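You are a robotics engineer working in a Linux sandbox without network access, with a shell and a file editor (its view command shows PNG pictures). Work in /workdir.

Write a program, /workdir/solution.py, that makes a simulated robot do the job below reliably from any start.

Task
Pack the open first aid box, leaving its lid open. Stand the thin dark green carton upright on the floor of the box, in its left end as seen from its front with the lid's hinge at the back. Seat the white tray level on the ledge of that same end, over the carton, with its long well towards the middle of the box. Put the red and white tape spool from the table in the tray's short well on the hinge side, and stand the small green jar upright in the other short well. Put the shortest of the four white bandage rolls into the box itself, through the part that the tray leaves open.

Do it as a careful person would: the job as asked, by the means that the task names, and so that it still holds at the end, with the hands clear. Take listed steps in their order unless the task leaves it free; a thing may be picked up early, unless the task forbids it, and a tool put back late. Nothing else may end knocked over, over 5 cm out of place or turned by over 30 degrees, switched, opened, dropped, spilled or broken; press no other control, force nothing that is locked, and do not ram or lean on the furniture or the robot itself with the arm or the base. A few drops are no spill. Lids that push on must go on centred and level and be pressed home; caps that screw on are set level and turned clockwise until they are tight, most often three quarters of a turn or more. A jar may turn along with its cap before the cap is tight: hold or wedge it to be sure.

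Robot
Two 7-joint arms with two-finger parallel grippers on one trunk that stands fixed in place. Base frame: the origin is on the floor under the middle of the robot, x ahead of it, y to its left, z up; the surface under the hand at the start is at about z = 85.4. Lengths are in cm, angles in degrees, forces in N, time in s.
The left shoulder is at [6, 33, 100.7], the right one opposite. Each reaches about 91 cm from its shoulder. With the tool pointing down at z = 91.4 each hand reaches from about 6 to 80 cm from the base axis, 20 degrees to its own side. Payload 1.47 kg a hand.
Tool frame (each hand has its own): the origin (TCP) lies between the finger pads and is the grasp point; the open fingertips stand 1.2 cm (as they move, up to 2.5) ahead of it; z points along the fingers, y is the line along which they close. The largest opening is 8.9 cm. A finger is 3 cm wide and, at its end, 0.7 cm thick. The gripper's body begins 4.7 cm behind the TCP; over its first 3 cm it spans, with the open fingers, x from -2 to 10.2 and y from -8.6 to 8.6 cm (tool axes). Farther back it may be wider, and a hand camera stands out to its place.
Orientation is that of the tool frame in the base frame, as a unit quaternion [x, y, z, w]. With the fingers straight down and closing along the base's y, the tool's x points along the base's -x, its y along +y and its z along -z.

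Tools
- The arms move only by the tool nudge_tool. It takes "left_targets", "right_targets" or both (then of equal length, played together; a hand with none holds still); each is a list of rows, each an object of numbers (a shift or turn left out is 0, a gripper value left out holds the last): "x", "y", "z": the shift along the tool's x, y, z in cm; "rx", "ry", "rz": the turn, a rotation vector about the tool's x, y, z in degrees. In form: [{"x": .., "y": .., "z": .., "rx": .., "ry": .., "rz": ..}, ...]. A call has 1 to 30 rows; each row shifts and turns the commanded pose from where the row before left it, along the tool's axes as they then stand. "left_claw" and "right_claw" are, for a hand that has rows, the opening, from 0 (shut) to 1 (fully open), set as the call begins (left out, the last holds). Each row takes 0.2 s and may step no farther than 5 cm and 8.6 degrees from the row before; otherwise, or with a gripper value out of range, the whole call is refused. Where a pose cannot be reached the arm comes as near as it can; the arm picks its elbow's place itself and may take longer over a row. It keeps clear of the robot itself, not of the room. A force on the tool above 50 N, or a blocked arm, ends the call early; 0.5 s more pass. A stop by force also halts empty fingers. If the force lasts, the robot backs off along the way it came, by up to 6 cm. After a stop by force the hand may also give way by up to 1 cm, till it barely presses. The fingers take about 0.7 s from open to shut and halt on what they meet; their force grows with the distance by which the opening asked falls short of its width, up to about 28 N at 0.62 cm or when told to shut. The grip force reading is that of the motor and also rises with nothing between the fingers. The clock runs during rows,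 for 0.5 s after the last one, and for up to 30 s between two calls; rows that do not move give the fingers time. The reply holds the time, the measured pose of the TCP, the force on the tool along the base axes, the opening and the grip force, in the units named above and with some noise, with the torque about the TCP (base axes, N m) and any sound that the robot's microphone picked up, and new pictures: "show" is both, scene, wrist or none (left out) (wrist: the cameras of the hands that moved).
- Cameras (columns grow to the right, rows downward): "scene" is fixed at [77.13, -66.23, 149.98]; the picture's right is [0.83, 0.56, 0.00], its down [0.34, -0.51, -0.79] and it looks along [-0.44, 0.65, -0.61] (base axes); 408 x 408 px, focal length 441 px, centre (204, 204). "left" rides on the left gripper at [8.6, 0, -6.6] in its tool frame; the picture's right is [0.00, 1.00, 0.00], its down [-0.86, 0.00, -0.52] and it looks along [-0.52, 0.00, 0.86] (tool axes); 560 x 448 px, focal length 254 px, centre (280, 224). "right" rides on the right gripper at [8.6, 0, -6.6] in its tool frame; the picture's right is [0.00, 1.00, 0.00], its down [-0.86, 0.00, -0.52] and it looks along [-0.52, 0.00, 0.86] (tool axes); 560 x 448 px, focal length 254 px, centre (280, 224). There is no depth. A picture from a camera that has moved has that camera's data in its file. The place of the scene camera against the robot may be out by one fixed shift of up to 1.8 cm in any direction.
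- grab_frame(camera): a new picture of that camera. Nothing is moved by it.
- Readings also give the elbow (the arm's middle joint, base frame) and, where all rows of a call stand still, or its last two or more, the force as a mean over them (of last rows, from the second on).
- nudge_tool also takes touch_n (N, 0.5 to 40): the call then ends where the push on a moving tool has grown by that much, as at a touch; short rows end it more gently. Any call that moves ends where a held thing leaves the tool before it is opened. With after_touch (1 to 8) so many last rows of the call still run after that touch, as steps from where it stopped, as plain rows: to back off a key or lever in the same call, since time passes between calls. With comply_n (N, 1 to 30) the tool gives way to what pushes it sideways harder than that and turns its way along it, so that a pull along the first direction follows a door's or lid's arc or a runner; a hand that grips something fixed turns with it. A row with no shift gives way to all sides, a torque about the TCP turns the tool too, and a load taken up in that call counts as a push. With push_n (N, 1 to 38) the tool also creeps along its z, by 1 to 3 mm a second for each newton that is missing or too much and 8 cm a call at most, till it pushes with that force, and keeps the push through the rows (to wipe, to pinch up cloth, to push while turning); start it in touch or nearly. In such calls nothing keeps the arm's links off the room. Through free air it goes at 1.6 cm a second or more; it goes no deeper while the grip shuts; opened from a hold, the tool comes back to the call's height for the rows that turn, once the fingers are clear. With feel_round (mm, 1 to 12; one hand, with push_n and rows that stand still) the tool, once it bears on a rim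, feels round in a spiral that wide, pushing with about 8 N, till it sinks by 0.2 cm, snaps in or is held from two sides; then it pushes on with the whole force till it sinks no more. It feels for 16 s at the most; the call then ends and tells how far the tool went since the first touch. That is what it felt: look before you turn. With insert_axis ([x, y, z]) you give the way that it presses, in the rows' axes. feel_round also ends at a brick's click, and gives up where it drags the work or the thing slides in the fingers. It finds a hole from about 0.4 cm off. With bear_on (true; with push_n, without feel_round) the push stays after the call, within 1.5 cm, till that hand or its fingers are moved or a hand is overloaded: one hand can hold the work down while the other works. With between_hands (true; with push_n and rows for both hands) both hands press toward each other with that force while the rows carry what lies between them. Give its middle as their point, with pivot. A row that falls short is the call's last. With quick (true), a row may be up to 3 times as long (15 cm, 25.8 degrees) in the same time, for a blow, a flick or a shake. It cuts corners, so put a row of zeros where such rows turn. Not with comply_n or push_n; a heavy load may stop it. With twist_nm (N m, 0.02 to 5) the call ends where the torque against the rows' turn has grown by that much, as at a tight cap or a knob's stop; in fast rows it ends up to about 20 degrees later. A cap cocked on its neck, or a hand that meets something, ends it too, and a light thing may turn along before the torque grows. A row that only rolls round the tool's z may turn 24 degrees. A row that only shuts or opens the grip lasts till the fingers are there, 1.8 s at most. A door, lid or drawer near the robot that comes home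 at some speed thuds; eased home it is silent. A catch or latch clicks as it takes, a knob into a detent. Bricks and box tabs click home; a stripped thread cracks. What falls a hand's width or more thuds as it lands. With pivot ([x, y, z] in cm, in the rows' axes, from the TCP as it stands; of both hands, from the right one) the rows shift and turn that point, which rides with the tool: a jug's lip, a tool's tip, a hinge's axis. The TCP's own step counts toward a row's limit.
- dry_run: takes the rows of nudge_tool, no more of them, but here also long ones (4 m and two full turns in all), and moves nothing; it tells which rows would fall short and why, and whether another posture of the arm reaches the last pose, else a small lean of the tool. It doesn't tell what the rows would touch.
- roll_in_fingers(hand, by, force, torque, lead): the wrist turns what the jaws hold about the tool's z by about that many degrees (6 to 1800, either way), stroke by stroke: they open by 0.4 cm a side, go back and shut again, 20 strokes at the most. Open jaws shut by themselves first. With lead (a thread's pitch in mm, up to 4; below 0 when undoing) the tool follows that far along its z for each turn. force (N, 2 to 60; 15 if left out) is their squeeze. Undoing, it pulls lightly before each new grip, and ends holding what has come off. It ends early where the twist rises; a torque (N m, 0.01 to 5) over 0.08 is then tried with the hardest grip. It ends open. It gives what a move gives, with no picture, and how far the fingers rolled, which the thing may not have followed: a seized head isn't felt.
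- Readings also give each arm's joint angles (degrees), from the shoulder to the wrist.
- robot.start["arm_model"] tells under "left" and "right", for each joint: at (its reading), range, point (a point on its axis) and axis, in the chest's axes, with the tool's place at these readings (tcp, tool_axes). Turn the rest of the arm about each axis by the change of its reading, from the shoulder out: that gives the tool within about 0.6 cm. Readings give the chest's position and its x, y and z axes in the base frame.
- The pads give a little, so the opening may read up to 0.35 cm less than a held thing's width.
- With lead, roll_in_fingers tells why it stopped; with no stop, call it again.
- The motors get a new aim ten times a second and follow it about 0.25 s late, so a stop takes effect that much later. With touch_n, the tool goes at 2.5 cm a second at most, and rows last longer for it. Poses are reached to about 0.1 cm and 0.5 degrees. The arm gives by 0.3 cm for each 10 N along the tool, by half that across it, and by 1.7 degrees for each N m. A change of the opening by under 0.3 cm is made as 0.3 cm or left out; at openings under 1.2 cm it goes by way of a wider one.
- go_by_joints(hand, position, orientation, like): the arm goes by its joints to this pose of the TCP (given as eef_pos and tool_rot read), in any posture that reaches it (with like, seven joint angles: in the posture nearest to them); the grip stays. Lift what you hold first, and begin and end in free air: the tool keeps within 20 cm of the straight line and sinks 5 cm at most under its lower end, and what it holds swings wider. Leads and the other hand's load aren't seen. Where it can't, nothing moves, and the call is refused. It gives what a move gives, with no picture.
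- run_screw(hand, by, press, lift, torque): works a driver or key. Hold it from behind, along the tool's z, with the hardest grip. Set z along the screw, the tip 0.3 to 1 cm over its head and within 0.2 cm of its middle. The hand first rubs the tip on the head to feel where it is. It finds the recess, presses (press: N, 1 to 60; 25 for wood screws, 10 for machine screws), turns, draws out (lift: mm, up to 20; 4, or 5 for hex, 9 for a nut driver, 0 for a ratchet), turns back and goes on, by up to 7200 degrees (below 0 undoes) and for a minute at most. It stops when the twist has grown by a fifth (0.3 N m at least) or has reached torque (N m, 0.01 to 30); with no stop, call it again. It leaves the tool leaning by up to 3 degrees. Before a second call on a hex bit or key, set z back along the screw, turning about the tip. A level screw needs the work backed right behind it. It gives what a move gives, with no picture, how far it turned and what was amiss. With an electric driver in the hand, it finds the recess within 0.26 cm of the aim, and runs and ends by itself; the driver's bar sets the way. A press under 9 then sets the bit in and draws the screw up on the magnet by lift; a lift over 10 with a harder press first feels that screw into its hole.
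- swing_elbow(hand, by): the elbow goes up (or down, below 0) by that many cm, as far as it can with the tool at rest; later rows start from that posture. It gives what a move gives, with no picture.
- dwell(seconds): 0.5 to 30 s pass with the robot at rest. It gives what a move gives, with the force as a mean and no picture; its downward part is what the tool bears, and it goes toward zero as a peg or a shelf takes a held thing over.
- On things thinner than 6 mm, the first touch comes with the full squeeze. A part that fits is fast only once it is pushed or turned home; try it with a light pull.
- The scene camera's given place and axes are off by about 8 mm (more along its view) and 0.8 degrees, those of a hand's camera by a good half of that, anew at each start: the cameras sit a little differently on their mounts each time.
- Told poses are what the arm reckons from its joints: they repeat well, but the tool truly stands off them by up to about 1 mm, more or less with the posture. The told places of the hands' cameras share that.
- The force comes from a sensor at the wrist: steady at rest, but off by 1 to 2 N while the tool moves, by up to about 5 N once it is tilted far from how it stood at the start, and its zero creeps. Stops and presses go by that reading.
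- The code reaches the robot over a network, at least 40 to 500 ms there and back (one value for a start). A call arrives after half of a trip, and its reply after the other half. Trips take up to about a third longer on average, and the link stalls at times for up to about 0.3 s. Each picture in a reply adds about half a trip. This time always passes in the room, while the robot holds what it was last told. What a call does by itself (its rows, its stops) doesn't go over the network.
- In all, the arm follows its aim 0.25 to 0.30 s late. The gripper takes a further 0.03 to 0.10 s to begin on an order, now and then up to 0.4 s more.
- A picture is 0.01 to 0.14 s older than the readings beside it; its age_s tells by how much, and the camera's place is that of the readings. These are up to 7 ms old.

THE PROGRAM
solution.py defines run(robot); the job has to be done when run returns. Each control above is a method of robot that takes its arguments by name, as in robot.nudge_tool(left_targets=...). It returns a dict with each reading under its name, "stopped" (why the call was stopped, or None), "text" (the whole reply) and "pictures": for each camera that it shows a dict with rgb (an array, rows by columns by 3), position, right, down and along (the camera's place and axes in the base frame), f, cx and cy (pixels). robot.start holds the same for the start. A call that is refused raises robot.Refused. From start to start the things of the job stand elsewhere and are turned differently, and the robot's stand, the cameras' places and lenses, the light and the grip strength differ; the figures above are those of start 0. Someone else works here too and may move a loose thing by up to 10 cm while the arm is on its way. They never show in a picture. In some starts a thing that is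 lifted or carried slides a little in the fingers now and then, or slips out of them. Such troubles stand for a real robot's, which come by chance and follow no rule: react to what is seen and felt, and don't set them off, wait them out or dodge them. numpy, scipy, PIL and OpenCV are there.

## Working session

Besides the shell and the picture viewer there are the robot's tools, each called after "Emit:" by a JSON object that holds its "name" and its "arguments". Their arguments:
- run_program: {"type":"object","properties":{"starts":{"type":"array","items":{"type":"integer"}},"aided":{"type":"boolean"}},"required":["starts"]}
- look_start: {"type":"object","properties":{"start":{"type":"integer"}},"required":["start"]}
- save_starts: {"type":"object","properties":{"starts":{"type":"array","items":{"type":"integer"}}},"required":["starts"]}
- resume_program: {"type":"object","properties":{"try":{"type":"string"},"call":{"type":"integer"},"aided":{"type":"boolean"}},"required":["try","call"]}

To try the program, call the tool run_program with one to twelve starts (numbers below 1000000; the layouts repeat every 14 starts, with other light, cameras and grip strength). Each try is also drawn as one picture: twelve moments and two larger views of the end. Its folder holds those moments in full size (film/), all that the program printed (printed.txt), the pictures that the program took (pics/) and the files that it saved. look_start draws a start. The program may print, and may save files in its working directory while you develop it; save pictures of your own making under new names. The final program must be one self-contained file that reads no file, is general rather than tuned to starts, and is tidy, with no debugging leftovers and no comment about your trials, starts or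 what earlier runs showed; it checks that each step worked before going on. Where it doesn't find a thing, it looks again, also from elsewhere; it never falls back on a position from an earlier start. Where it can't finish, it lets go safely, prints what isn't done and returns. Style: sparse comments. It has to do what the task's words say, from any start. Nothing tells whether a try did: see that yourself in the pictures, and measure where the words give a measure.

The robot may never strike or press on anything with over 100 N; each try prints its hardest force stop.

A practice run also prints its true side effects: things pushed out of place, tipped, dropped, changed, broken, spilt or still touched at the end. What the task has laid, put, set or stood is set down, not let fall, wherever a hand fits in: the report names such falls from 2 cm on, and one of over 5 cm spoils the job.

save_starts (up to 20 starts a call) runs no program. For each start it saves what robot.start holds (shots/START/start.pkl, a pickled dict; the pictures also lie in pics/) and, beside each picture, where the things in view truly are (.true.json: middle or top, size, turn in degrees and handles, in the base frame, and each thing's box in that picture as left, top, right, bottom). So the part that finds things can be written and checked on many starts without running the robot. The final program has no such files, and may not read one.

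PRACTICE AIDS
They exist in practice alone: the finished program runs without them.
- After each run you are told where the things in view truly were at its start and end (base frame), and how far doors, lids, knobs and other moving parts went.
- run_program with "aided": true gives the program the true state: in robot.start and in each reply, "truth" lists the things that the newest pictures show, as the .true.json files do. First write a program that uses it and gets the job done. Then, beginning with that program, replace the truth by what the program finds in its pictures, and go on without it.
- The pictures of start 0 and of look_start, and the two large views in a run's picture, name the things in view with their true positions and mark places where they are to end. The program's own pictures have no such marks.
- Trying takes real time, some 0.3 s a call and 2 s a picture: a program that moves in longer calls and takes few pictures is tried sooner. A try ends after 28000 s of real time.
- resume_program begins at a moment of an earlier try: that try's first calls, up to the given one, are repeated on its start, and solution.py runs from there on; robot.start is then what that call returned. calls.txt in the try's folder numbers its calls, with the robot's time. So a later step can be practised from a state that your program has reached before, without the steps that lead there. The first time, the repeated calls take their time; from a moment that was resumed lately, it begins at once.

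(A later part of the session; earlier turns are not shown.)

Emit:
{"name": "run_program", "arguments": {"starts": [12,2,5,7], "aided": true}}

```text
start 12: the program crashed; ended at 94 s after 46 calls; force stops 0; side effects: none; picture: runs/006_start12/film.png
truly, at the start (base frame, cm): dark green carton middle [45.9, 11.4, 87.2], turned -96.0 degrees; left end of the first aid box top [63.8, -0.2, 84.4], turned -96.0 degrees; white tray middle [40.1, -9.0, 85.6], turned -171.0 degrees; first aid box ledge top [63.8, -0.1, 93.3], turned -96.0 degrees; tape spool middle [52.2, -31.4, 85.4], turned -76.0 degrees; tray's back well top [42.2, -12.2, 84.4], turned -171.0 degrees; green balm jar middle [41.5, -22.3, 86.6], turned -96.0 degrees; tray's front well top [41.2, -5.2, 84.4], turned -171.0 degrees; short bandage roll middle [66.2, -32.0, 85.3]; first aid box middle [63.5, -6.4, 90.3], turned -96.0 degrees; balm jar lid middle [41.5, -22.3, 88.8], turned -96.0 degrees
truly, at the end (base frame, cm): dark green carton middle [47.2, 11.3, 87.2], turned -96.0 degrees; left end of the first aid box top [63.8, -0.2, 84.4], turned -96.0 degrees; white tray middle [63.9, -0.3, 94.8], turned -96.0 degrees; first aid box ledge top [63.8, -0.1, 93.3], turned -96.0 degrees; tape spool middle [52.2, -31.4, 85.4], turned -76.0 degrees; tray's back well top [67.5, 0.9, 93.6], turned -96.0 degrees; green balm jar middle [41.5, -22.3, 86.6], turned -96.0 degrees; tray's front well top [60.5, 1.6, 93.6], turned -96.0 degrees; short bandage roll middle [66.2, -32.0, 85.3]; first aid box middle [63.5, -6.4, 90.3], turned -96.0 degrees; first aid box lid middle [78.7, -8.0, 103.3], turned to 115.0 degrees (shut 0.0, open 115.0); red carrying handle middle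 [78.8, -8.0, 100.5], turned to 0.0 degrees (shut 0.0, open 90.0); light blue carton middle [65.4, -8.9, 87.7], turned -95.0 degrees; balm jar lid middle [41.5, -22.3, 88.8], turned -96.0 degrees; white tape cover middle [52.2, -31.4, 85.4], turned -76.0 degrees; bandage roll middle [61.3, -34.8, 85.3]
truly, parts that move: red latch turns from 0 (shut) to 80 (open) degrees: -20 at the start, -20 to -20 on the way, -20 at the end; first aid box lid turns from 0 (shut) to 115 (open) degrees: 115 at the start, 115 to 115 on the way, 115 at the end; red carrying handle turns from 0 (shut) to 90 (open) degrees: 0 at the start, 0 to 0 on the way, 0 at the end
                                                                                                                                                                                                                                                                                                                                                                                                                                                                                                                                                                                                                                                                                                                                                                                                                                                                                                                                                                                                
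Traceback (most recent call last):
  File "solution.py", line 387, in run
    try: j.run()
         ~~~~~^^
  File "solution.py", line 382, in run
    try: s.pack(name); break
         ~~~~~~^^^^^^
  File "solution.py", line 347, in pack
    if a is not arm: s.park(a)
                     ~~~~~~^^^
  File "solution.py", line 321, in park
    s.travel(arm,T,opening=8.9)
    ~~~~~~~~^^^^^^^^^^^^^^^^^^^
  File "solution.py", line 310, in travel
    if arm.move(*best[1],goal,step=3 if held else 4,opening=opening): raise Trouble('blocked')
       ~~~~~~~~^^^^^^^^^^^^^^^^^^^^^^^^^^^^^^^^^^^^^^^^^^^^^^^^^^^^^
  File "solution.py", line 243, in move
    return any(self.nudge(rows[i:i + 30], opening, **options) for i in range(0, len(rows), 30))
  File "solution.py", line 243, in <genexpr>
    return any(self.nudge(rows[i:i + 30], opening, **options) for i in range(0, len(rows), 30))
               ~~~~~~~~~~^^^^^^^^^^^^^^^^^^^^^^^^^^^^^^^^^^^^
  File "solution.py", line 228, in nudge
    reply = self.robot.nudge_tool(**{f'{self.name}_targets': rows}, **options)
Refused: row 16 steps farther than a row can; nothing moved

start 2: the program crashed; ended at 185 s after 90 calls; force stops 0; side effects: none; picture: runs/006_start2/film.png
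truly, at the start (base frame, cm): dark green carton middle [44.6, 21.8, 88.5], turned 4.0 degrees; left end of the first aid box top [62.4, 9.3, 85.7], turned -94.0 degrees; white tray middle [33.5, 4.3, 87.0], turned -3.0 degrees; first aid box ledge top [62.4, 9.4, 94.6], turned -94.0 degrees; tape spool middle [51.8, -22.2, 86.8], turned -74.0 degrees; tray's back well top [32.1, 7.9, 85.7], turned -3.0 degrees; green balm jar middle [40.8, -13.5, 87.9], turned -94.0 degrees; tray's front well top [31.7, 0.9, 85.7], turned -3.0 degrees; short bandage roll middle [65.8, -22.4, 86.7]; first aid box middle [62.3, 3.1, 91.7], turned -94.0 degrees; balm jar lid middle [40.8, -13.5, 90.1], turned -94.0 degrees
truly, at the end (base frame, cm): dark green carton middle [44.6, 21.6, 88.5], turned 5.0 degrees; white tray middle [62.4, 9.3, 96.2], turned -94.0 degrees; first aid box ledge top [62.4, 9.4, 94.6], turned -94.0 degrees; tray's back well top [66.0, 10.7, 94.9], turned -94.0 degrees; tray's front well top [59.0, 11.2, 94.9], turned -94.0 degrees; short bandage roll middle [65.8, -22.4, 86.7]; first aid box middle [62.3, 3.1, 91.7], turned -94.0 degrees; bandage roll middle [61.0, -25.3, 86.6]; gauze packet middle [58.7, -34.5, 85.9]; bandage roll middle [75.7, -31.8, 86.7]; bandage roll middle [71.6, -38.0, 86.7]; first aid box lid middle [77.5, 2.1, 104.7], turned to 115.0 degrees (shut 0.0, open 115.0); red carrying handle middle [77.6, 2.0, 101.9], turned to 0.1 degrees (shut 0.0, open 90.0); light blue carton middle [64.2, 0.7, 89.0], turned -93.0 degrees; red latch middle [78.1, 2.0, 113.6], turned to -20.0 degrees (shut 0.0, open 80.0); clear saline bottle middle [82.4, -55.8, 92.3], turned -102.0 degrees
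truly, parts that move: red latch turns from 0 (shut) to 80 (open) degrees: -20 at the start, -20 to -20 on the way, -20 at the end; first aid box lid turns from 0 (shut) to 115 (open) degrees: 115 at the start, 115 to 115 on the way, 115 at the end; red carrying handle turns from 0 (shut) to 90 (open) degrees: 0 at the start, 0 to 0.1 on the way, 0.1 at the end
                                                                                                                                                                                                                                                                                                                                                                                                                                                                                                                                                                                                                                                                                                                                                                                                                                                                                                                                                                                                                                                                                                                                                                                                                                                                                                                                                                                                                                                                                                                                                                                                                                                                                                                                                                                                                      
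Traceback (most recent call last):
  File "solution.py", line 387, in run
    try: j.run()
         ~~~~~^^
  File "solution.py", line 384, in run
    s.travel(R,s.view(R,apply(s.P['box'],(0,0,10)),25,0),opening=8.9); s.look(R,'end')
    ~~~~~~~~^^^^^^^^^^^^^^^^^^^^^^^^^^^^^^^^^^^^^^^^^^^^^^^^^^^^^^^^^
  File "solution.py", line 311, in travel
    if not arm.is_at(goal): print('short',s.rd['text']); raise Trouble('short')
                                                         ^^^^^^^^^^^^^^^^^^^^^^
<run_path>.Trouble: short

start 5: the program crashed; ended at 193 s after 97 calls; force stops 0; side effects: none; picture: runs/006_start5/film.png
truly, at the start (base frame, cm): dark green carton middle [42.0, 10.7, 88.0], turned 13.0 degrees; left end of the first aid box top [62.5, 1.3, 85.2], turned -93.0 degrees; white tray middle [34.0, -7.9, 86.5], turned -43.0 degrees; first aid box ledge top [62.5, 1.4, 94.1], turned -93.0 degrees; tape spool middle [52.3, -30.3, 86.3], turned -73.0 degrees; tray's back well top [35.3, -4.2, 85.2], turned -43.0 degrees; green balm jar middle [41.1, -21.7, 87.4], turned -93.0 degrees; tray's front well top [30.5, -9.3, 85.2], turned -43.0 degrees; short bandage roll middle [66.2, -30.3, 86.2]; first aid box middle [62.4, -4.9, 91.2], turned -93.0 degrees; balm jar lid middle [41.1, -21.7, 89.6], turned -93.0 degrees; white tape cover middle [52.3, -30.3, 86.3], turned -73.0 degrees; light blue carton middle [64.4, -7.3, 88.5], turned -92.0 degrees
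truly, at the end (base frame, cm): dark green carton middle [42.3, 10.0, 88.0], turned 13.0 degrees; white tray middle [62.5, 1.2, 95.7], turned -93.0 degrees; first aid box ledge top [62.5, 1.4, 94.1], turned -93.0 degrees; tape spool middle [66.0, 2.7, 95.8], turned -78.0 degrees; tray's back well top [66.0, 2.6, 94.4], turned -93.0 degrees; green balm jar middle [59.2, 3.0, 96.9], turned -108.0 degrees; tray's front well top [59.1, 3.0, 94.4], turned -93.0 degrees; short bandage roll middle [66.2, -30.3, 86.2]; first aid box middle [62.4, -4.9, 91.2], turned -93.0 degrees; bandage roll middle [61.5, -33.4, 86.1]; gauze packet middle [59.3, -42.5, 85.4]; bandage roll middle [76.3, -39.6, 86.2]; bandage roll middle [72.2, -45.9, 86.1]; first aid box lid middle [77.6, -5.8, 104.1], turned to 115.0 degrees (shut 0.0, open 115.0); red carrying handle middle [77.8, -5.8, 101.4], turned to 0.1 degrees (shut 0.0, open 90.0); light blue carton middle [64.4, -7.3, 88.5], turned -92.0 degrees
truly, parts that move: red latch turns from 0 (shut) to 80 (open) degrees: -20 at the start, -20 to -20 on the way, -20 at the end; first aid box lid turns from 0 (shut) to 115 (open) degrees: 115 at the start, 115 to 115 on the way, 115 at the end; red carrying handle turns from 0 (shut) to 90 (open) degrees: 0 at the start, 0 to 0.1 on the way, 0.1 at the end
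                                                                                                                                                                                                                                                                                                                                                                                                                                                                                                                                                                                                                                                                                                                                                                                                                                                                                                                                                                                                                                                                                                                                                                                                                                                                                                                                                                                                                                                                                                                                                                                                                                                                                                                                                                                                                      
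Traceback (most recent call last):
  File "solution.py", line 387, in run
    try: j.run()
         ~~~~~^^
  File "solution.py", line 384, in run
    s.travel(R,s.view(R,apply(s.P['box'],(0,0,10)),25,0),opening=8.9); s.look(R,'end')
    ~~~~~~~~^^^^^^^^^^^^^^^^^^^^^^^^^^^^^^^^^^^^^^^^^^^^^^^^^^^^^^^^^
  File "solution.py", line 311, in travel
    if not arm.is_at(goal): print('short',s.rd['text']); raise Trouble('short')
                                                         ^^^^^^^^^^^^^^^^^^^^^^
<run_path>.Trouble: short

start 7: the program crashed; ended at 94 s after 46 calls; force stops 0; side effects: none; picture: runs/006_start7/film.png
truly, at the start (base frame, cm): dark green carton middle [38.2, 13.3, 87.3], turned -96.0 degrees; left end of the first aid box top [56.1, 1.5, 84.5], turned -96.0 degrees; white tray middle [30.5, 2.4, 85.7], turned -82.0 degrees; first aid box ledge top [56.1, 1.6, 93.4], turned -96.0 degrees; tape spool middle [44.4, -29.5, 85.5], turned -76.0 degrees; tray's back well top [33.8, 4.5, 84.5], turned -82.0 degrees; green balm jar middle [33.7, -20.4, 86.7], turned -96.0 degrees; tray's front well top [26.8, 3.5, 84.5], turned -82.0 degrees; short bandage roll middle [58.3, -30.2, 85.5]; first aid box middle [55.8, -4.7, 90.5], turned -96.0 degrees; balm jar lid middle [33.7, -20.4, 88.9], turned -96.0 degrees; white tape cover middle [44.4, -29.5, 85.6], turned -76.0 degrees; red latch middle [71.5, -6.3, 112.4], turned to -20.0 degrees (shut 0.0, open 80.0); bandage roll middle [53.5, -33.0, 85.4]; first aid box lid middle [70.9, -6.3, 103.4], turned to 115.0 degrees (shut 0.0, open 115.0); light blue carton middle [57.7, -7.1, 87.8], turned -95.0 degrees
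truly, at the end (base frame, cm): dark green carton middle [38.3, 13.3, 87.3], turned -96.0 degrees; white tray middle [56.2, 1.3, 94.9], turned -96.0 degrees; first aid box ledge top [56.1, 1.6, 93.4], turned -96.0 degrees; tape spool middle [44.4, -29.5, 85.5], turned -76.0 degrees; tray's back well top [59.8, 2.6, 93.7], turned -96.0 degrees; green balm jar middle [33.7, -20.4, 86.7], turned -96.0 degrees; tray's front well top [52.8, 3.3, 93.7], turned -96.0 degrees; short bandage roll middle [58.3, -30.2, 85.5]; first aid box middle [55.8, -4.7, 90.5], turned -96.0 degrees; first aid box lid middle [70.9, -6.3, 103.4], turned to 115.0 degrees (shut 0.0, open 115.0); red carrying handle middle [71.0, -6.3, 100.7], turned to 0.0 degrees (shut 0.0, open 90.0); red latch middle [71.5, -6.3, 112.4], turned to -20.0 degrees (shut 0.0, open 80.0); light blue carton middle [57.7, -7.1, 87.8], turned -95.0 degrees; balm jar lid middle [33.7, -20.4, 88.9], turned -96.0 degrees; white tape cover middle [44.4, -29.5, 85.6], turned -76.0 degrees; gauze packet middle [50.8, -42.0, 84.7]
truly, parts that move: red latch turns from 0 (shut) to 80 (open) degrees: -20 at the start, -20 to -20 on the way, -20 at the end; first aid box lid turns from 0 (shut) to 115 (open) degrees: 115 at the start, 115 to 115 on the way, 115 at the end; red carrying handle turns from 0 (shut) to 90 (open) degrees: 0 at the start, 0 to 0 on the way, 0 at the end
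                                                                                                                                                                                                                                                                                                                                                                                                                                                                                                                                                                                                                                                                                                                                                                                                                                                                                                                                                                                                
Traceback (most recent call last):
  File "solution.py", line 387, in run
    try: j.run()
         ~~~~~^^
  File "solution.py", line 382, in run
    try: s.pack(name); break
         ~~~~~~^^^^^^
  File "solution.py", line 347, in pack
    if a is not arm: s.park(a)
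                     ~~~~~~^^^
  File "solution.py", line 321, in park
    s.travel(arm,T,opening=8.9)
    ~~~~~~~~^^^^^^^^^^^^^^^^^^^
  File "solution.py", line 310, in travel
    if arm.move(*best[1],goal,step=3 if held else 4,opening=opening): raise Trouble('blocked')
       ~~~~~~~~^^^^^^^^^^^^^^^^^^^^^^^^^^^^^^^^^^^^^^^^^^^^^^^^^^^^^
  File "solution.py", line 243, in move
    return any(self.nudge(rows[i:i + 30], opening, **options) for i in range(0, len(rows), 30))
  File "solution.py", line 243, in <genexpr>
    return any(self.nudge(rows[i:i + 30], opening, **options) for i in range(0, len(rows), 30))
               ~~~~~~~~~~^^^^^^^^^^^^^^^^^^^^^^^^^^^^^^^^^^^^
  File "solution.py", line 228, in nudge
    reply = self.robot.nudge_tool(**{f'{self.name}_targets': rows}, **options)
Refused: row 13 steps farther than a row can; nothing moved
```

```bash
cd /workdir; for s in 2 5; do echo == $s; grep -v '^\(left_\|right_\|chest\|  \|$\)' runs/006_start$s/printed.txt | cut -c1-230 | grep -v above; done; grep 'TROUBLE\|carton down' runs/006_start{12,7}/printed.txt | cut -c1-220
```

```text
== 2
plan carton 0.8469291113511965 [45. 22. 91. -0. -0. 20.]
41.1 carton pre [([44.6, 21.8, 88.5], 4.0, 0)] inhand [ 0.  -0.   9.8] 5.48 0.1 [-31.9, -19.1, 43.4, 128.1, 14.3, 66.7, 8.3]
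touch on way down 2.52363756653547
44.0 carton down [([44.6, 21.8, 88.5], 5.0, 0)] inhand [-0.   0.   5.3] 5.48 0.1 [-31.8, -15.8, 45.3, 133.3, 13.1, 58.7, 9.6]
50.0 carton hover [([44.6, 21.6, 88.5], 5.0, 0)] inhand [-16.6  13.6  18.2] 1.49 0.1 [-3.8, 38.1, 48.9, 57.4, -27.7, 95.1, -38.3]
56.5 carton low [([44.6, 21.6, 88.5], 5.0, 0)] inhand [-16.6  13.9   3.8] 1.49 0.1 [-12.0, 39.0, 48.8, 82.6, -30.0, 71.7, -34.3]
depth -0.4663624334645391
63.1 carton after [([44.6, 21.6, 88.5], 5.0, 0)] inhand [-16.7  13.7  20.6] 2.89 0.0 [1.0, 40.0, 46.0, 48.2, -27.8, 100.7, -39.5]
plan tray 0.25702005521457844 [ 33.   4.  89.  -1. -10.  44.]
70.8 tray pre [([33.5, 4.3, 87.0], -3.0, 0)] inhand [-1.1  0.   8.7] 3.05 0.1 [-30.3, -56.9, 64.5, 135.8, 48.6, 72.1, 6.4]
74.5 tray down [([33.5, 4.3, 87.0], -3.0, 0)] inhand [0.2 0.  1.9] 3.05 0.0 [-31.6, -56.3, 74.8, 141.7, 56.4, 62.6, 4.5]
81.5 tray hover [([62.4, 9.3, 102.6], -94.0, 0)] inhand [0.1 0.1 1.8] 0.27 18.7 [-126.3, -35.5, 124.5, 69.8, 38.6, 88.6, -91.2]
84.6 tray low [([62.4, 9.2, 97.0], -94.0, 0)] inhand [ 0.2 -0.   1.9] 0.27 19.1 [-123.5, -35.5, 125.6, 79.4, 38.9, 79.9, -93.6]
depth -0.000531057065941809
90.0 tray after [([62.4, 9.3, 96.2], -94.0, 0)] inhand [-1.4  0.1 10.1] 2.0 0.2 [-128.1, -36.0, 124.6, 65.2, 38.9, 92.1, -90.1]
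plan spool 3.841295992877198 [ 51. -23.  89.   8. -29.   3.]
103.4 spool pre [([51.8, -22.2, 86.8], -74.0, 0)] inhand [-3.4  0.1  8.2] 6.48 0.0 [-42.0, -28.9, 55.5, 145.3, 52.6, 29.8, -41.9]
107.1 spool down [([51.8, -22.2, 86.8], -74.0, 0)] inhand [0.1 0.  2.2] 6.48 0.1 [-44.7, -13.0, 65.0, 149.2, 54.3, 10.1, -44.9]
113.5 spool hover [([66.1, 10.7, 102.2], -94.0, 1)] inhand [ 0.1 -0.   2.2] 4.21 22.0 [-104.3, -57.9, 106.7, 58.1, 40.9, 67.2, 27.2]
116.4 spool low [([66.0, 10.7, 97.0], -94.0, 1)] inhand [ 0.  -0.   2.2] 4.21 21.6 [-100.9, -60.5, 107.4, 65.9, 43.0, 60.5, 26.5]
depth 0.0402199447860454
121.8 spool after [([66.1, 10.7, 96.3], -94.0, 0)] inhand [-3.9 -0.   9.2] 4.83 0.1 [-106.4, -57.2, 106.3, 54.0, 41.2, 70.5, 27.5]
plan jar 3.387019193065011 [ 40. -15.  89.  28. -10.  43.]
129.6 jar pre [([40.8, -13.5, 87.9], -94.0, 0)] inhand [-3.  -0.1  7.4] 7.05 0.0 [-8.3, -28.9, 24.1, 149.2, 49.6, 50.6, -86.4]
133.2 jar down [([40.8, -13.5, 87.9], -94.0, 0)] inhand [0.6 0.1 1.4] 7.05 0.0 [-5.3, -19.8, 25.9, 154.0, 57.3, 37.8, -95.4]
140.3 jar hover [([59.1, 11.2, 103.4], -169.0, 0)] inhand [ 0.6 -0.   1.4] 4.13 21.7 [-90.1, -43.5, 113.3, 77.2, 22.8, 58.6, 35.2]
143.2 jar low [([59.1, 11.1, 98.2], -169.0, 0)] inhand [ 0.5 -0.   1.4] 4.13 21.9 [-89.0, -45.0, 115.4, 84.0, 23.8, 51.2, 35.5]
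depth 0.004582779679267901
148.6 jar after [([59.0, 11.2, 97.4], -169.0, 0)] inhand [-3.5 -0.1  8.4] 5.0 0.2 [-90.5, -43.0, 112.5, 74.6, 22.2, 61.2, 35.1]
plan roll inf [ 68. -23.  89.   4.  35. 164.]
short time: 159.0
right joints allow a turn about the tool's z of: [310.0, -60.0]
TROUBLE roll short 159.0 [33.03, 39.99, 113.4] [63.73, -28.18, 96.67] None
plan roll inf [ 68. -23.  89.   4.  35. 164.]
short time: 171.5
right joints allow a turn about the tool's z of: [300.0, -60.0]
TROUBLE roll short 171.5 [33.04, 39.99, 113.4] [63.86, -28.21, 96.82] None
plan roll inf [ 68. -23.  89.   4.  35. 164.]
short time: 183.6
right hand out of reach, approached as far as the arm can: row 1 (row 1: joint 3 at its end (1 is at the shoulder); short by 0.3 cm and 3.0 degrees)
right joints allow a turn about the tool's z of: [280.0, -70.0]
TROUBLE roll short 183.6 [33.03, 39.99, 113.41] [64.11, -23.3, 105.92] None
short time: 185.1
right hand out of reach, approached as far as the arm can: row 1 (row 1: joint 3 at its end (1 is at the shoulder); short by 2.6 cm and 0.0 degrees)
right joints allow a turn about the tool's z of: [280.0, -70.0]
Traceback (most recent call last):
<run_path>.Trouble: short
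== 5
plan carton 1.3772014195857722 [ 42.  11.  91.   2. -10.  45.]
42.4 carton pre [([42.0, 10.7, 88.0], 13.0, 0)] inhand [-1.4  0.  10. ] 5.49 0.1 [-46.9, -49.8, 65.8, 129.1, 42.7, 70.7, 12.4]
touch on way down 2.411090654695329
45.4 carton down [([42.0, 10.7, 88.0], 13.0, 0)] inhand [-0.6 -0.1  5.4] 5.49 0.2 [-47.7, -49.6, 71.7, 133.7, 46.7, 64.1, 11.4]
52.8 carton hover [([42.3, 10.0, 88.0], 13.0, 0)] inhand [-10.3  20.4  16.8] 1.5 0.1 [-130.3, -42.8, 128.9, 52.1, 42.4, 95.1, -80.1]
59.5 carton low [([42.3, 10.0, 88.0], 13.0, 0)] inhand [-7.6 20.6  2.9] 1.5 0.0 [-121.1, -44.1, 129.4, 77.0, 44.1, 73.9, -88.4]
depth -0.5089093453046871
66.3 carton after [([42.3, 10.0, 88.0], 13.0, 0)] inhand [-10.5  20.6  19.1] 2.9 0.1 [-134.0, -44.8, 128.3, 43.6, 44.7, 100.5, -78.7]
plan tray 0.3350148140962473 [ 33.  -7.  88. -14. -15.  13.]
72.8 tray pre [([34.0, -7.9, 86.5], -43.0, 0)] inhand [-2.4  0.1  8.6] 3.04 0.0 [-77.9, 10.3, 135.9, 133.7, -21.1, 35.7, 29.5]
touch on way down 2.267318452832569
76.0 tray down [([40.2, -6.7, 86.5], -44.0, 0)] inhand [ 2.8 -5.2  5.5] 3.04 0.1 [-75.3, 4.4, 131.8, 137.9, -17.7, 26.1, 27.7]
TROUBLE tray MOVED 77.3 [33.44, -7.25, 95.45] [32.94, -39.99, 112.74] None
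plan tray 0.3200594556627269 [ 40.  -6.  88. -14. -14.   5.]
81.8 tray pre [([40.2, -6.7, 86.5], -44.0, 0)] inhand [-2.3  0.   8.6] 2.97 0.1 [-68.9, 5.5, 119.2, 129.2, -11.7, 33.8, 14.0]
85.5 tray down [([40.2, -6.7, 86.5], -44.0, 0)] inhand [ 0.1 -0.1  2.2] 2.97 0.0 [-74.7, -7.6, 124.9, 133.9, 10.0, 21.9, -0.8]
91.5 tray hover [([62.4, 1.1, 101.8], -93.0, 1)] inhand [0.2 0.1 2.3] 0.28 24.5 [-127.1, -38.2, 128.5, 66.7, 48.9, 86.8, -86.9]
94.6 tray low [([62.4, 1.2, 96.4], -93.0, 0)] inhand [0.2 0.  2.2] 0.28 25.0 [-124.1, -37.9, 129.7, 76.6, 49.1, 78.0, -90.9]
depth 0.0473184528325703
100.2 tray after [([62.5, 1.2, 95.7], -93.0, 0)] inhand [-2.7 -0.1 10. ] 1.99 0.0 [-128.1, -37.8, 128.2, 63.5, 48.5, 89.3, -86.1]
plan spool 2.9477452715218515 [ 51. -30.  88.   1. -30.  -1.]
113.9 spool pre [([52.3, -30.3, 86.3], -73.0, 0)] inhand [-3.4 -0.1  8.2] 6.47 0.0 [-31.1, -21.8, 37.0, 149.4, 29.2, 20.5, -19.3]
117.7 spool down [([52.3, -30.3, 86.3], -73.0, 0)] inhand [0.1 0.  2.2] 6.47 0.1 [-30.6, -9.1, 39.7, 153.9, 29.0, 3.7, -20.3]
124.1 spool hover [([66.1, 2.6, 101.7], -78.0, 0)] inhand [-0.  -0.   2.2] 4.09 19.4 [-101.9, -38.3, 120.3, 81.9, 19.9, 50.9, 26.1]
127.2 spool low [([66.0, 2.7, 96.4], -78.0, 0)] inhand [-0.  -0.1  2.2] 4.09 19.5 [-101.7, -39.7, 122.9, 88.4, 21.4, 43.1, 26.3]
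depth 0.15021994478604483
132.5 spool after [([66.0, 2.7, 95.8], -78.0, 0)] inhand [-4.  -0.   9.1] 4.79 0.1 [-102.2, -37.7, 119.4, 79.2, 20.1, 53.9, 26.0]
plan jar 3.2153983593670428 [ 41. -22.  88.   2. -10.  -6.]
139.1 jar pre [([41.1, -21.7, 87.4], -93.0, 0)] inhand [-1.   0.   7.7] 6.96 0.1 [-18.5, -32.9, 34.1, 147.0, 22.5, 52.7, -11.8]
142.8 jar down [([41.1, -21.7, 87.4], -93.0, 0)] inhand [ 0.4 -0.   0.8] 6.96 0.0 [-18.8, -24.7, 38.8, 153.9, 23.1, 38.0, -10.7]
149.2 jar hover [([59.4, 3.0, 102.9], -108.0, 0)] inhand [0.4 0.  0.8] 4.13 22.0 [5.1, 35.3, 49.5, 69.4, -34.3, 80.4, 54.5]
152.3 jar low [([59.1, 2.9, 97.7], -108.0, 0)] inhand [ 0.3 -0.   0.8] 4.13 22.3 [1.6, 35.7, 50.2, 78.7, -35.8, 72.5, 57.2]
depth -0.026434909067319268
158.0 jar after [([59.2, 3.0, 96.9], -108.0, 0)] inhand [-1.1 -0.   8.7] 5.0 0.1 [6.6, 35.2, 49.0, 65.6, -33.7, 83.6, 53.5]
plan roll inf [ 69. -30.  88.   3.  35. 173.]
short time: 168.2
right hand out of reach, approached as far as the arm can: row 1 (row 1: the arm is stretched; short by 0.4 cm and 3.0 degrees)
right joints allow a turn about the tool's z of: [280.0, -80.0]
TROUBLE roll short 168.2 [33.0, 39.99, 112.9] [64.38, -30.41, 105.56] None
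plan roll inf [ 69. -30.  88.   3.  35. 173.]
short time: 180.3
right hand out of reach, approached as far as the arm can: row 1 (row 1: the arm is stretched; short by 0.3 cm and 3.0 degrees)
right joints allow a turn about the tool's z of: [280.0, -80.0]
TROUBLE roll short 180.3 [33.0, 39.99, 112.91] [64.52, -30.53, 105.33] None
plan roll inf [ 69. -30.  88.   3.  35. 173.]
short time: 191.7
right hand out of reach, approached as far as the arm can: row 1 (row 1: the arm is stretched; short by 0.3 cm and 3.0 degrees)
right joints allow a turn about the tool's z of: [280.0, -70.0]
TROUBLE roll short 191.7 [33.0, 39.99, 112.91] [64.5, -30.64, 105.51] None
short time: 193.0
right hand out of reach, approached as far as the arm can: row 1 (row 1: the arm is stretched; short by 2.7 cm and 0.0 degrees)
right joints allow a turn about the tool's z of: [280.0, -70.0]
Traceback (most recent call last):
<run_path>.Trouble: short
runs/006_start12/printed.txt:45.7 carton down [([45.9, 11.4, 87.2], -96.0, 0)] inhand [-0.6  0.   5.4] 5.52 0.2 [-33.9, -4.8, 56.9, 127.8, 17.2, 53.0, -83.3]
runs/006_start7/printed.txt:47.8 carton down [([38.2, 13.3, 87.3], -96.0, 0)] inhand [-0.   0.1  5.3] 5.47 0.1 [-3.7, -17.4, 33.3, 138.9, 11.6, 56.5, -74.0]
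```

```bash
cd /workdir; ls dev runs; cat dev/p1_geom.py; cat dev/p3_arm.py
```

```text
dev:
aided1.py
ba.py
common.py
explib.py
learn.py
mp.py
p1_geom.py
p3_arm.py
t_roll.py
t_roll2.py
v

runs:
002_start3
003_start2
004_start3
005_start3
006_start12
006_start2
006_start5
006_start7
"""Packs the open first aid box: carton, tray, tape spool, jar and the shortest bandage roll.

Lengths are in cm and angles in degrees; poses are 4 x 4 matrices in the base frame.
"""
from itertools import product

import cv2
import numpy as np
from scipy.optimize import least_squares, minimize
from scipy.spatial.transform import Rotation

inv, norm = np.linalg.inv, np.linalg.norm


class Trouble(Exception):
    """A step did not go as planned."""


# ---------------------------------------------------------------- poses

def shift(x=0.0, y=0.0, z=0.0):
    pose = np.eye(4)
    pose[:3, 3] = x, y, z
    return pose


def turn(x=0.0, y=0.0, z=0.0):
    pose = np.eye(4)
    pose[:3, :3] = cv2.Rodrigues(np.radians(np.array([x, y, z], float)))[0]
    return pose


def flat(x, y, z, yaw):
    return shift(x, y, z) @ turn(z=yaw)


def apply(pose, points):
    return np.asarray(points, float) @ pose[:3, :3].T + pose[:3, 3]


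def rotvec(pose):
    return Rotation.from_matrix(pose[:3, :3]).as_rotvec(degrees=True)


def heading(vector):
    return np.degrees(np.arctan2(vector[1], vector[0]))


def tilt(pose):
    return np.degrees(np.arccos(np.clip(pose[2, 2], -1, 1)))


def wrap(angle):
    return (angle + 180) % 360 - 180


def unit(vectors):
    return vectors / np.maximum(norm(vectors, axis=-1, keepdims=True), 1e-9)


def apart(a, b):
    return norm(a[:3, 3] - b[:3, 3])


def pointing(point, yaw, pitch):
    """Tool pose with the fingers down; a positive pitch raises the camera's side."""
    return flat(*point, yaw) @ turn(x=180) @ turn(y=pitch)


# ---------------------------------------------------------------- shapes
# The box's frame lies under its middle, x to its right end and y to the hinge.
# Every other thing has its frame in its middle; the tray's x points to its long well.

FLOOR, LEDGE, RIM = 0.3, 9.25, 12.6
LID = shift(0, 9.0, 12.4) @ turn(x=65)
HALF = {'carton': (3.3, 1.1, 3.1), 'tray': (6.33, 7.4, 1.57), 'spool': (2.1, 2.1, 1.35),
        'jar': (2.15, 2.15, 2.7), 'roll': (2.9, 1.25, 1.22), 'blue carton': (3.1, 3.5, 3.3)}
ROUND = ('spool', 'jar')
TRAY_SEAT = shift(-6.3, 0, LEDGE + 1.57)
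TRAY_FLOOR = -1.27
WELLS = {'spool': (-1.6, 3.55), 'jar': (-1.6, -3.45)}
TRAY_PARTS = [((0, 0, -1.42), (6.0, 7.1, 0.15)), ((0, 7.2, 0), (6.2, 0.2, 1.57)),
              ((0, -7.2, 0), (6.2, 0.2, 1.57)), ((6.15, 0, 0), (0.2, 7.3, 1.57)),
              ((-6.0, 0, 0), (0.25, 7.3, 1.57)), ((2.7, 0, -0.15), (0.12, 7.2, 1.42)),
              ((-1.7, 0, -0.15), (4.4, 0.12, 1.42))]


def corners(half, centre=(0, 0, 0)):
    return np.array(list(product((-1, 1), repeat=3))) * half + centre


def circle(radius, z, count=36):
    angle = np.arange(count) * 2 * np.pi / count
    return np.c_[radius * np.cos(angle), radius * np.sin(angle), np.full(count, z)]


def outside(*excess):
    """Signed distance from a block, given how far the points lie beyond it along each axis."""
    excess = np.array(excess)
    return norm(np.maximum(excess, 0), axis=0) + np.minimum(excess.max(0), 0)


def block_distance(points, half, centre=(0, 0, 0)):
    return outside(*(abs(points - centre) - half).T)


def beyond_ledge(points):
    """How far points in the box's frame lie outside the ledge's inner edge, seen from above."""
    y = abs(points[..., 1])
    x = abs(points[..., 0]) + 0.89 * np.minimum(y / 6.79, 1) ** 2
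    return outside(x - 10.02, y - 4.65) - 2.14


def box_distance(points):
    out, z = beyond_ledge(points), points[:, 2]
    lid = apply(inv(LID), points)
    return np.min([outside(np.maximum(0.045 * (z - LEDGE) - out, out - 0.6), z - LEDGE),
                   outside(abs(out - 1.05) - 0.45, abs(z - 10.8) - 1.8),
                   block_distance(lid, (14, 9.1, 3.6), (0, 9.1, -3.1)),
                   block_distance(lid, (3.8, 1.2, 1.5), (0, 17.2, 1.3))], axis=0)


def thing_distance(name, points):
    if name == 'box':
        return box_distance(points)
    if name == 'tray':
        return np.min([block_distance(points, half, centre) for centre, half in TRAY_PARTS], axis=0)
    if name in ROUND:
        return outside(norm(points[:, :2], axis=1) - HALF[name][0], abs(points[:, 2]) - HALF[name][2])
    return block_distance(points, HALF[name])


def fingertip(opening):
    """How far the fingertips stand ahead of the TCP."""
    return np.sqrt(5.5 ** 2 - (opening / 2 - 0.9) ** 2) - 3.0


def finger_parts(opening):
    """Pad, backing and linkage of both fingers, as point sets in the tool's frame."""
    tip, y = fingertip(opening), opening / 2
    angle = np.arcsin((y - 0.9) / 5.5) + 0.53
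    knuckle = np.array([3.5 + 5.35 * np.sin(angle), -9.1 + 5.35 * np.cos(angle)])
    joint = np.array([y + 2.9, tip - 5.5])
    link = [joint, (joint + knuckle) / 2, knuckle, (knuckle + (4.8, -9)) / 2, (1.4, -7.6)]
    parts = [list(product((-1.5, 0, 1.5), (y, y + 0.7), tip - np.array([0, 1.4, 2.8, 4.2]))),
             list(product((-0.95, 0.95), (y + 0.7, y + 1.4), tip - np.array([1.1, 2.6, 4.1]))),
             [(x, *p) for x in (-0.8, 0.8) for p in link] + list(product((-1.5, 1.5), (y + 0.4, y + 1.8), [tip - 4.3]))]
    return [np.array(part) * (1, side, 1) for part in parts for side in (1, -1)]


def hand_body():
    section = circle(1, 0, 24)[:, :2]
    section = np.sign(section) * abs(section) ** 0.75
    levels = -np.array([4.7, 5.5, 6.5, 7.5, 8.5, 9.5, 10.5, 11.5, 13, 15, 18, 21, 25])
    rings = [np.c_[section * (np.interp(-z, (4.7, 6, 13, 18, 21), (2.3, 3.1, 3.8, 3.8, 4.6)),
                              np.interp(-z, (4.7, 5.5), (4.5, 5.1))), np.full(24, z)] for z in levels]
    camera = apply(shift(9.3, 0, -7.9) @ turn(y=-31), corners((1.4, 1.4, 1.4)))
    bracket = [np.linspace((3.6, y, -11.6), (8, y, -8.6), 7) for y in (-0.5, 0.5)]
    return np.vstack(rings + [camera] + bracket)


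HAND_BODY = hand_body()


def hand_points(opening):
    return np.vstack(finger_parts(opening) + [HAND_BODY])


# ---------------------------------------------------------------- arms

class Slipped(Trouble):
    """The held thing has left the fingers."""


class Arm:
    """Moves one hand; `readings` is shared and holds the robot's newest reply."""

    def __init__(self, robot, name, readings):
        self.robot, self.name, self.readings = robot, name, readings
        self.side = 1 if name == 'left' else -1
        self.shoulder = np.add(readings['chest position'], robot.start['arm_model'][name]['point'][0])
        self.at_rest = False

    @property
    def pose(self):
        pose = shift(*self.readings[f'{self.name}_eef_pos'])
        pose[:3, :3] = Rotation.from_quat(self.readings[f'{self.name}_tool_rot']).as_matrix()
        return pose

    @property
    def opening(self):
        return self.readings[f'{self.name}_gripper_width']

    @property
    def squeeze(self):
        return self.readings[f'{self.name}_finger_force']

    def split(self, pose):
        """Place, lean and the wrist's twist against the line from the shoulder."""
        axis = pose[:3, 2]
        lean = unit(np.array([axis[1], -axis[0]])) * (180 - tilt(pose))
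        yaw = heading((turn(*-lean) @ pose)[:3, 0])
        return np.r_[pose[:3, 3], lean, wrap(yaw - heading(pose[:3, 3] - self.shoulder))]

    def join(self, parts):
        yaw = parts[5] + heading(parts[:3] - self.shoulder)
        return shift(*parts[:3]) @ turn(*parts[3:5]) @ pointing((0, 0, 0), yaw, 0)

    def strain(self, pose):
        """Zero for an easy pose, growing towards the arm's limits, infinite beyond them."""
        axis = pose[:3, 2]
        flange = pose[:3, 3] - 24.7 * axis - self.shoulder
        stretch = norm(flange - 7.6 * unit(flange - axis * (flange @ axis)))
        twist = abs(self.split(pose)[5])
        if not 19 < stretch < 63.3 or twist > 150:
            return np.inf
        return max(stretch - 59, 25 - stretch, 0) ** 2 / 12 + max(twist - 90, 0) ** 2 / 1800

    def between(self, start, end, step, swing=7.0):
        a, b = self.split(start), self.split(end)
        angle = norm(b[3:5] - a[3:5]) + abs(b[5] - a[5] + heading(b[:3] - self.shoulder) - heading(a[:3] - self.shoulder))
        count = int(np.ceil(max(norm(b[:3] - a[:3]) / step, angle / swing, 1)))
        return [self.join(parts) for parts in np.linspace(a, b, count + 1)[1:]]

    def nudge(self, rows, opening=None, **options):
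        if opening is not None:
            options[f'{self.name}_claw'] = float(np.clip(opening / 8.9, 0, 1))
        reply = self.robot.nudge_tool(**{f'{self.name}_targets': rows}, **options)
        self.readings.update(reply)
        if reply['stopped'] and 'left the tool' in reply['stopped']:
            raise Slipped('it slipped out of the fingers')
        return reply['stopped']

    def move(self, *stations, step=4.0, opening=None, touch=None):
        """Goes through the stations in straight lines; tells whether something stopped the hand."""
        self.at_rest = False
        path = [self.pose]
        for station in stations:
            path += self.between(path[-1], station, step)
        steps = [inv(a) @ b for a, b in zip(path, path[1:])] + [np.eye(4)]
        rows = [dict(zip(('x', 'y', 'z', 'rx', 'ry', 'rz'), map(float, np.r_[s[:3, 3], rotvec(s)]))) for s in steps]
        options = {'touch_n': touch} if touch else {}
        return any(self.nudge(rows[i:i + 30], opening, **options) for i in range(0, len(rows), 30))

    def grip(self, opening):
        self.nudge([{'z': 0.0}] * 3, opening)

    def is_at(self, pose, within=0.6):
        return apart(self.pose, pose) < within and norm(rotvec(inv(pose) @ self.pose)) < 5 * within

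    def is_askew(self):
        return abs(self.readings[f'{self.name}_joint angles'][2]) > 40

    def straighten(self, pose):
        """Goes to a pose in free air with the elbow up; tells whether the robot took the order."""
        azimuth, twist = heading(pose[:3, 3] - self.shoulder), self.split(pose)[5]
        try:
            self.readings.update(self.robot.go_by_joints(
                hand=self.name, position=pose[:3, 3].tolist(),
                orientation=Rotation.from_matrix(pose[:3, :3]).as_quat().tolist(),
                like=[float(-self.side * azimuth), 0, 0, 90, 0, 80, float(self.side * twist)]))
        except self.robot.Refused:
            return False
        return True
```

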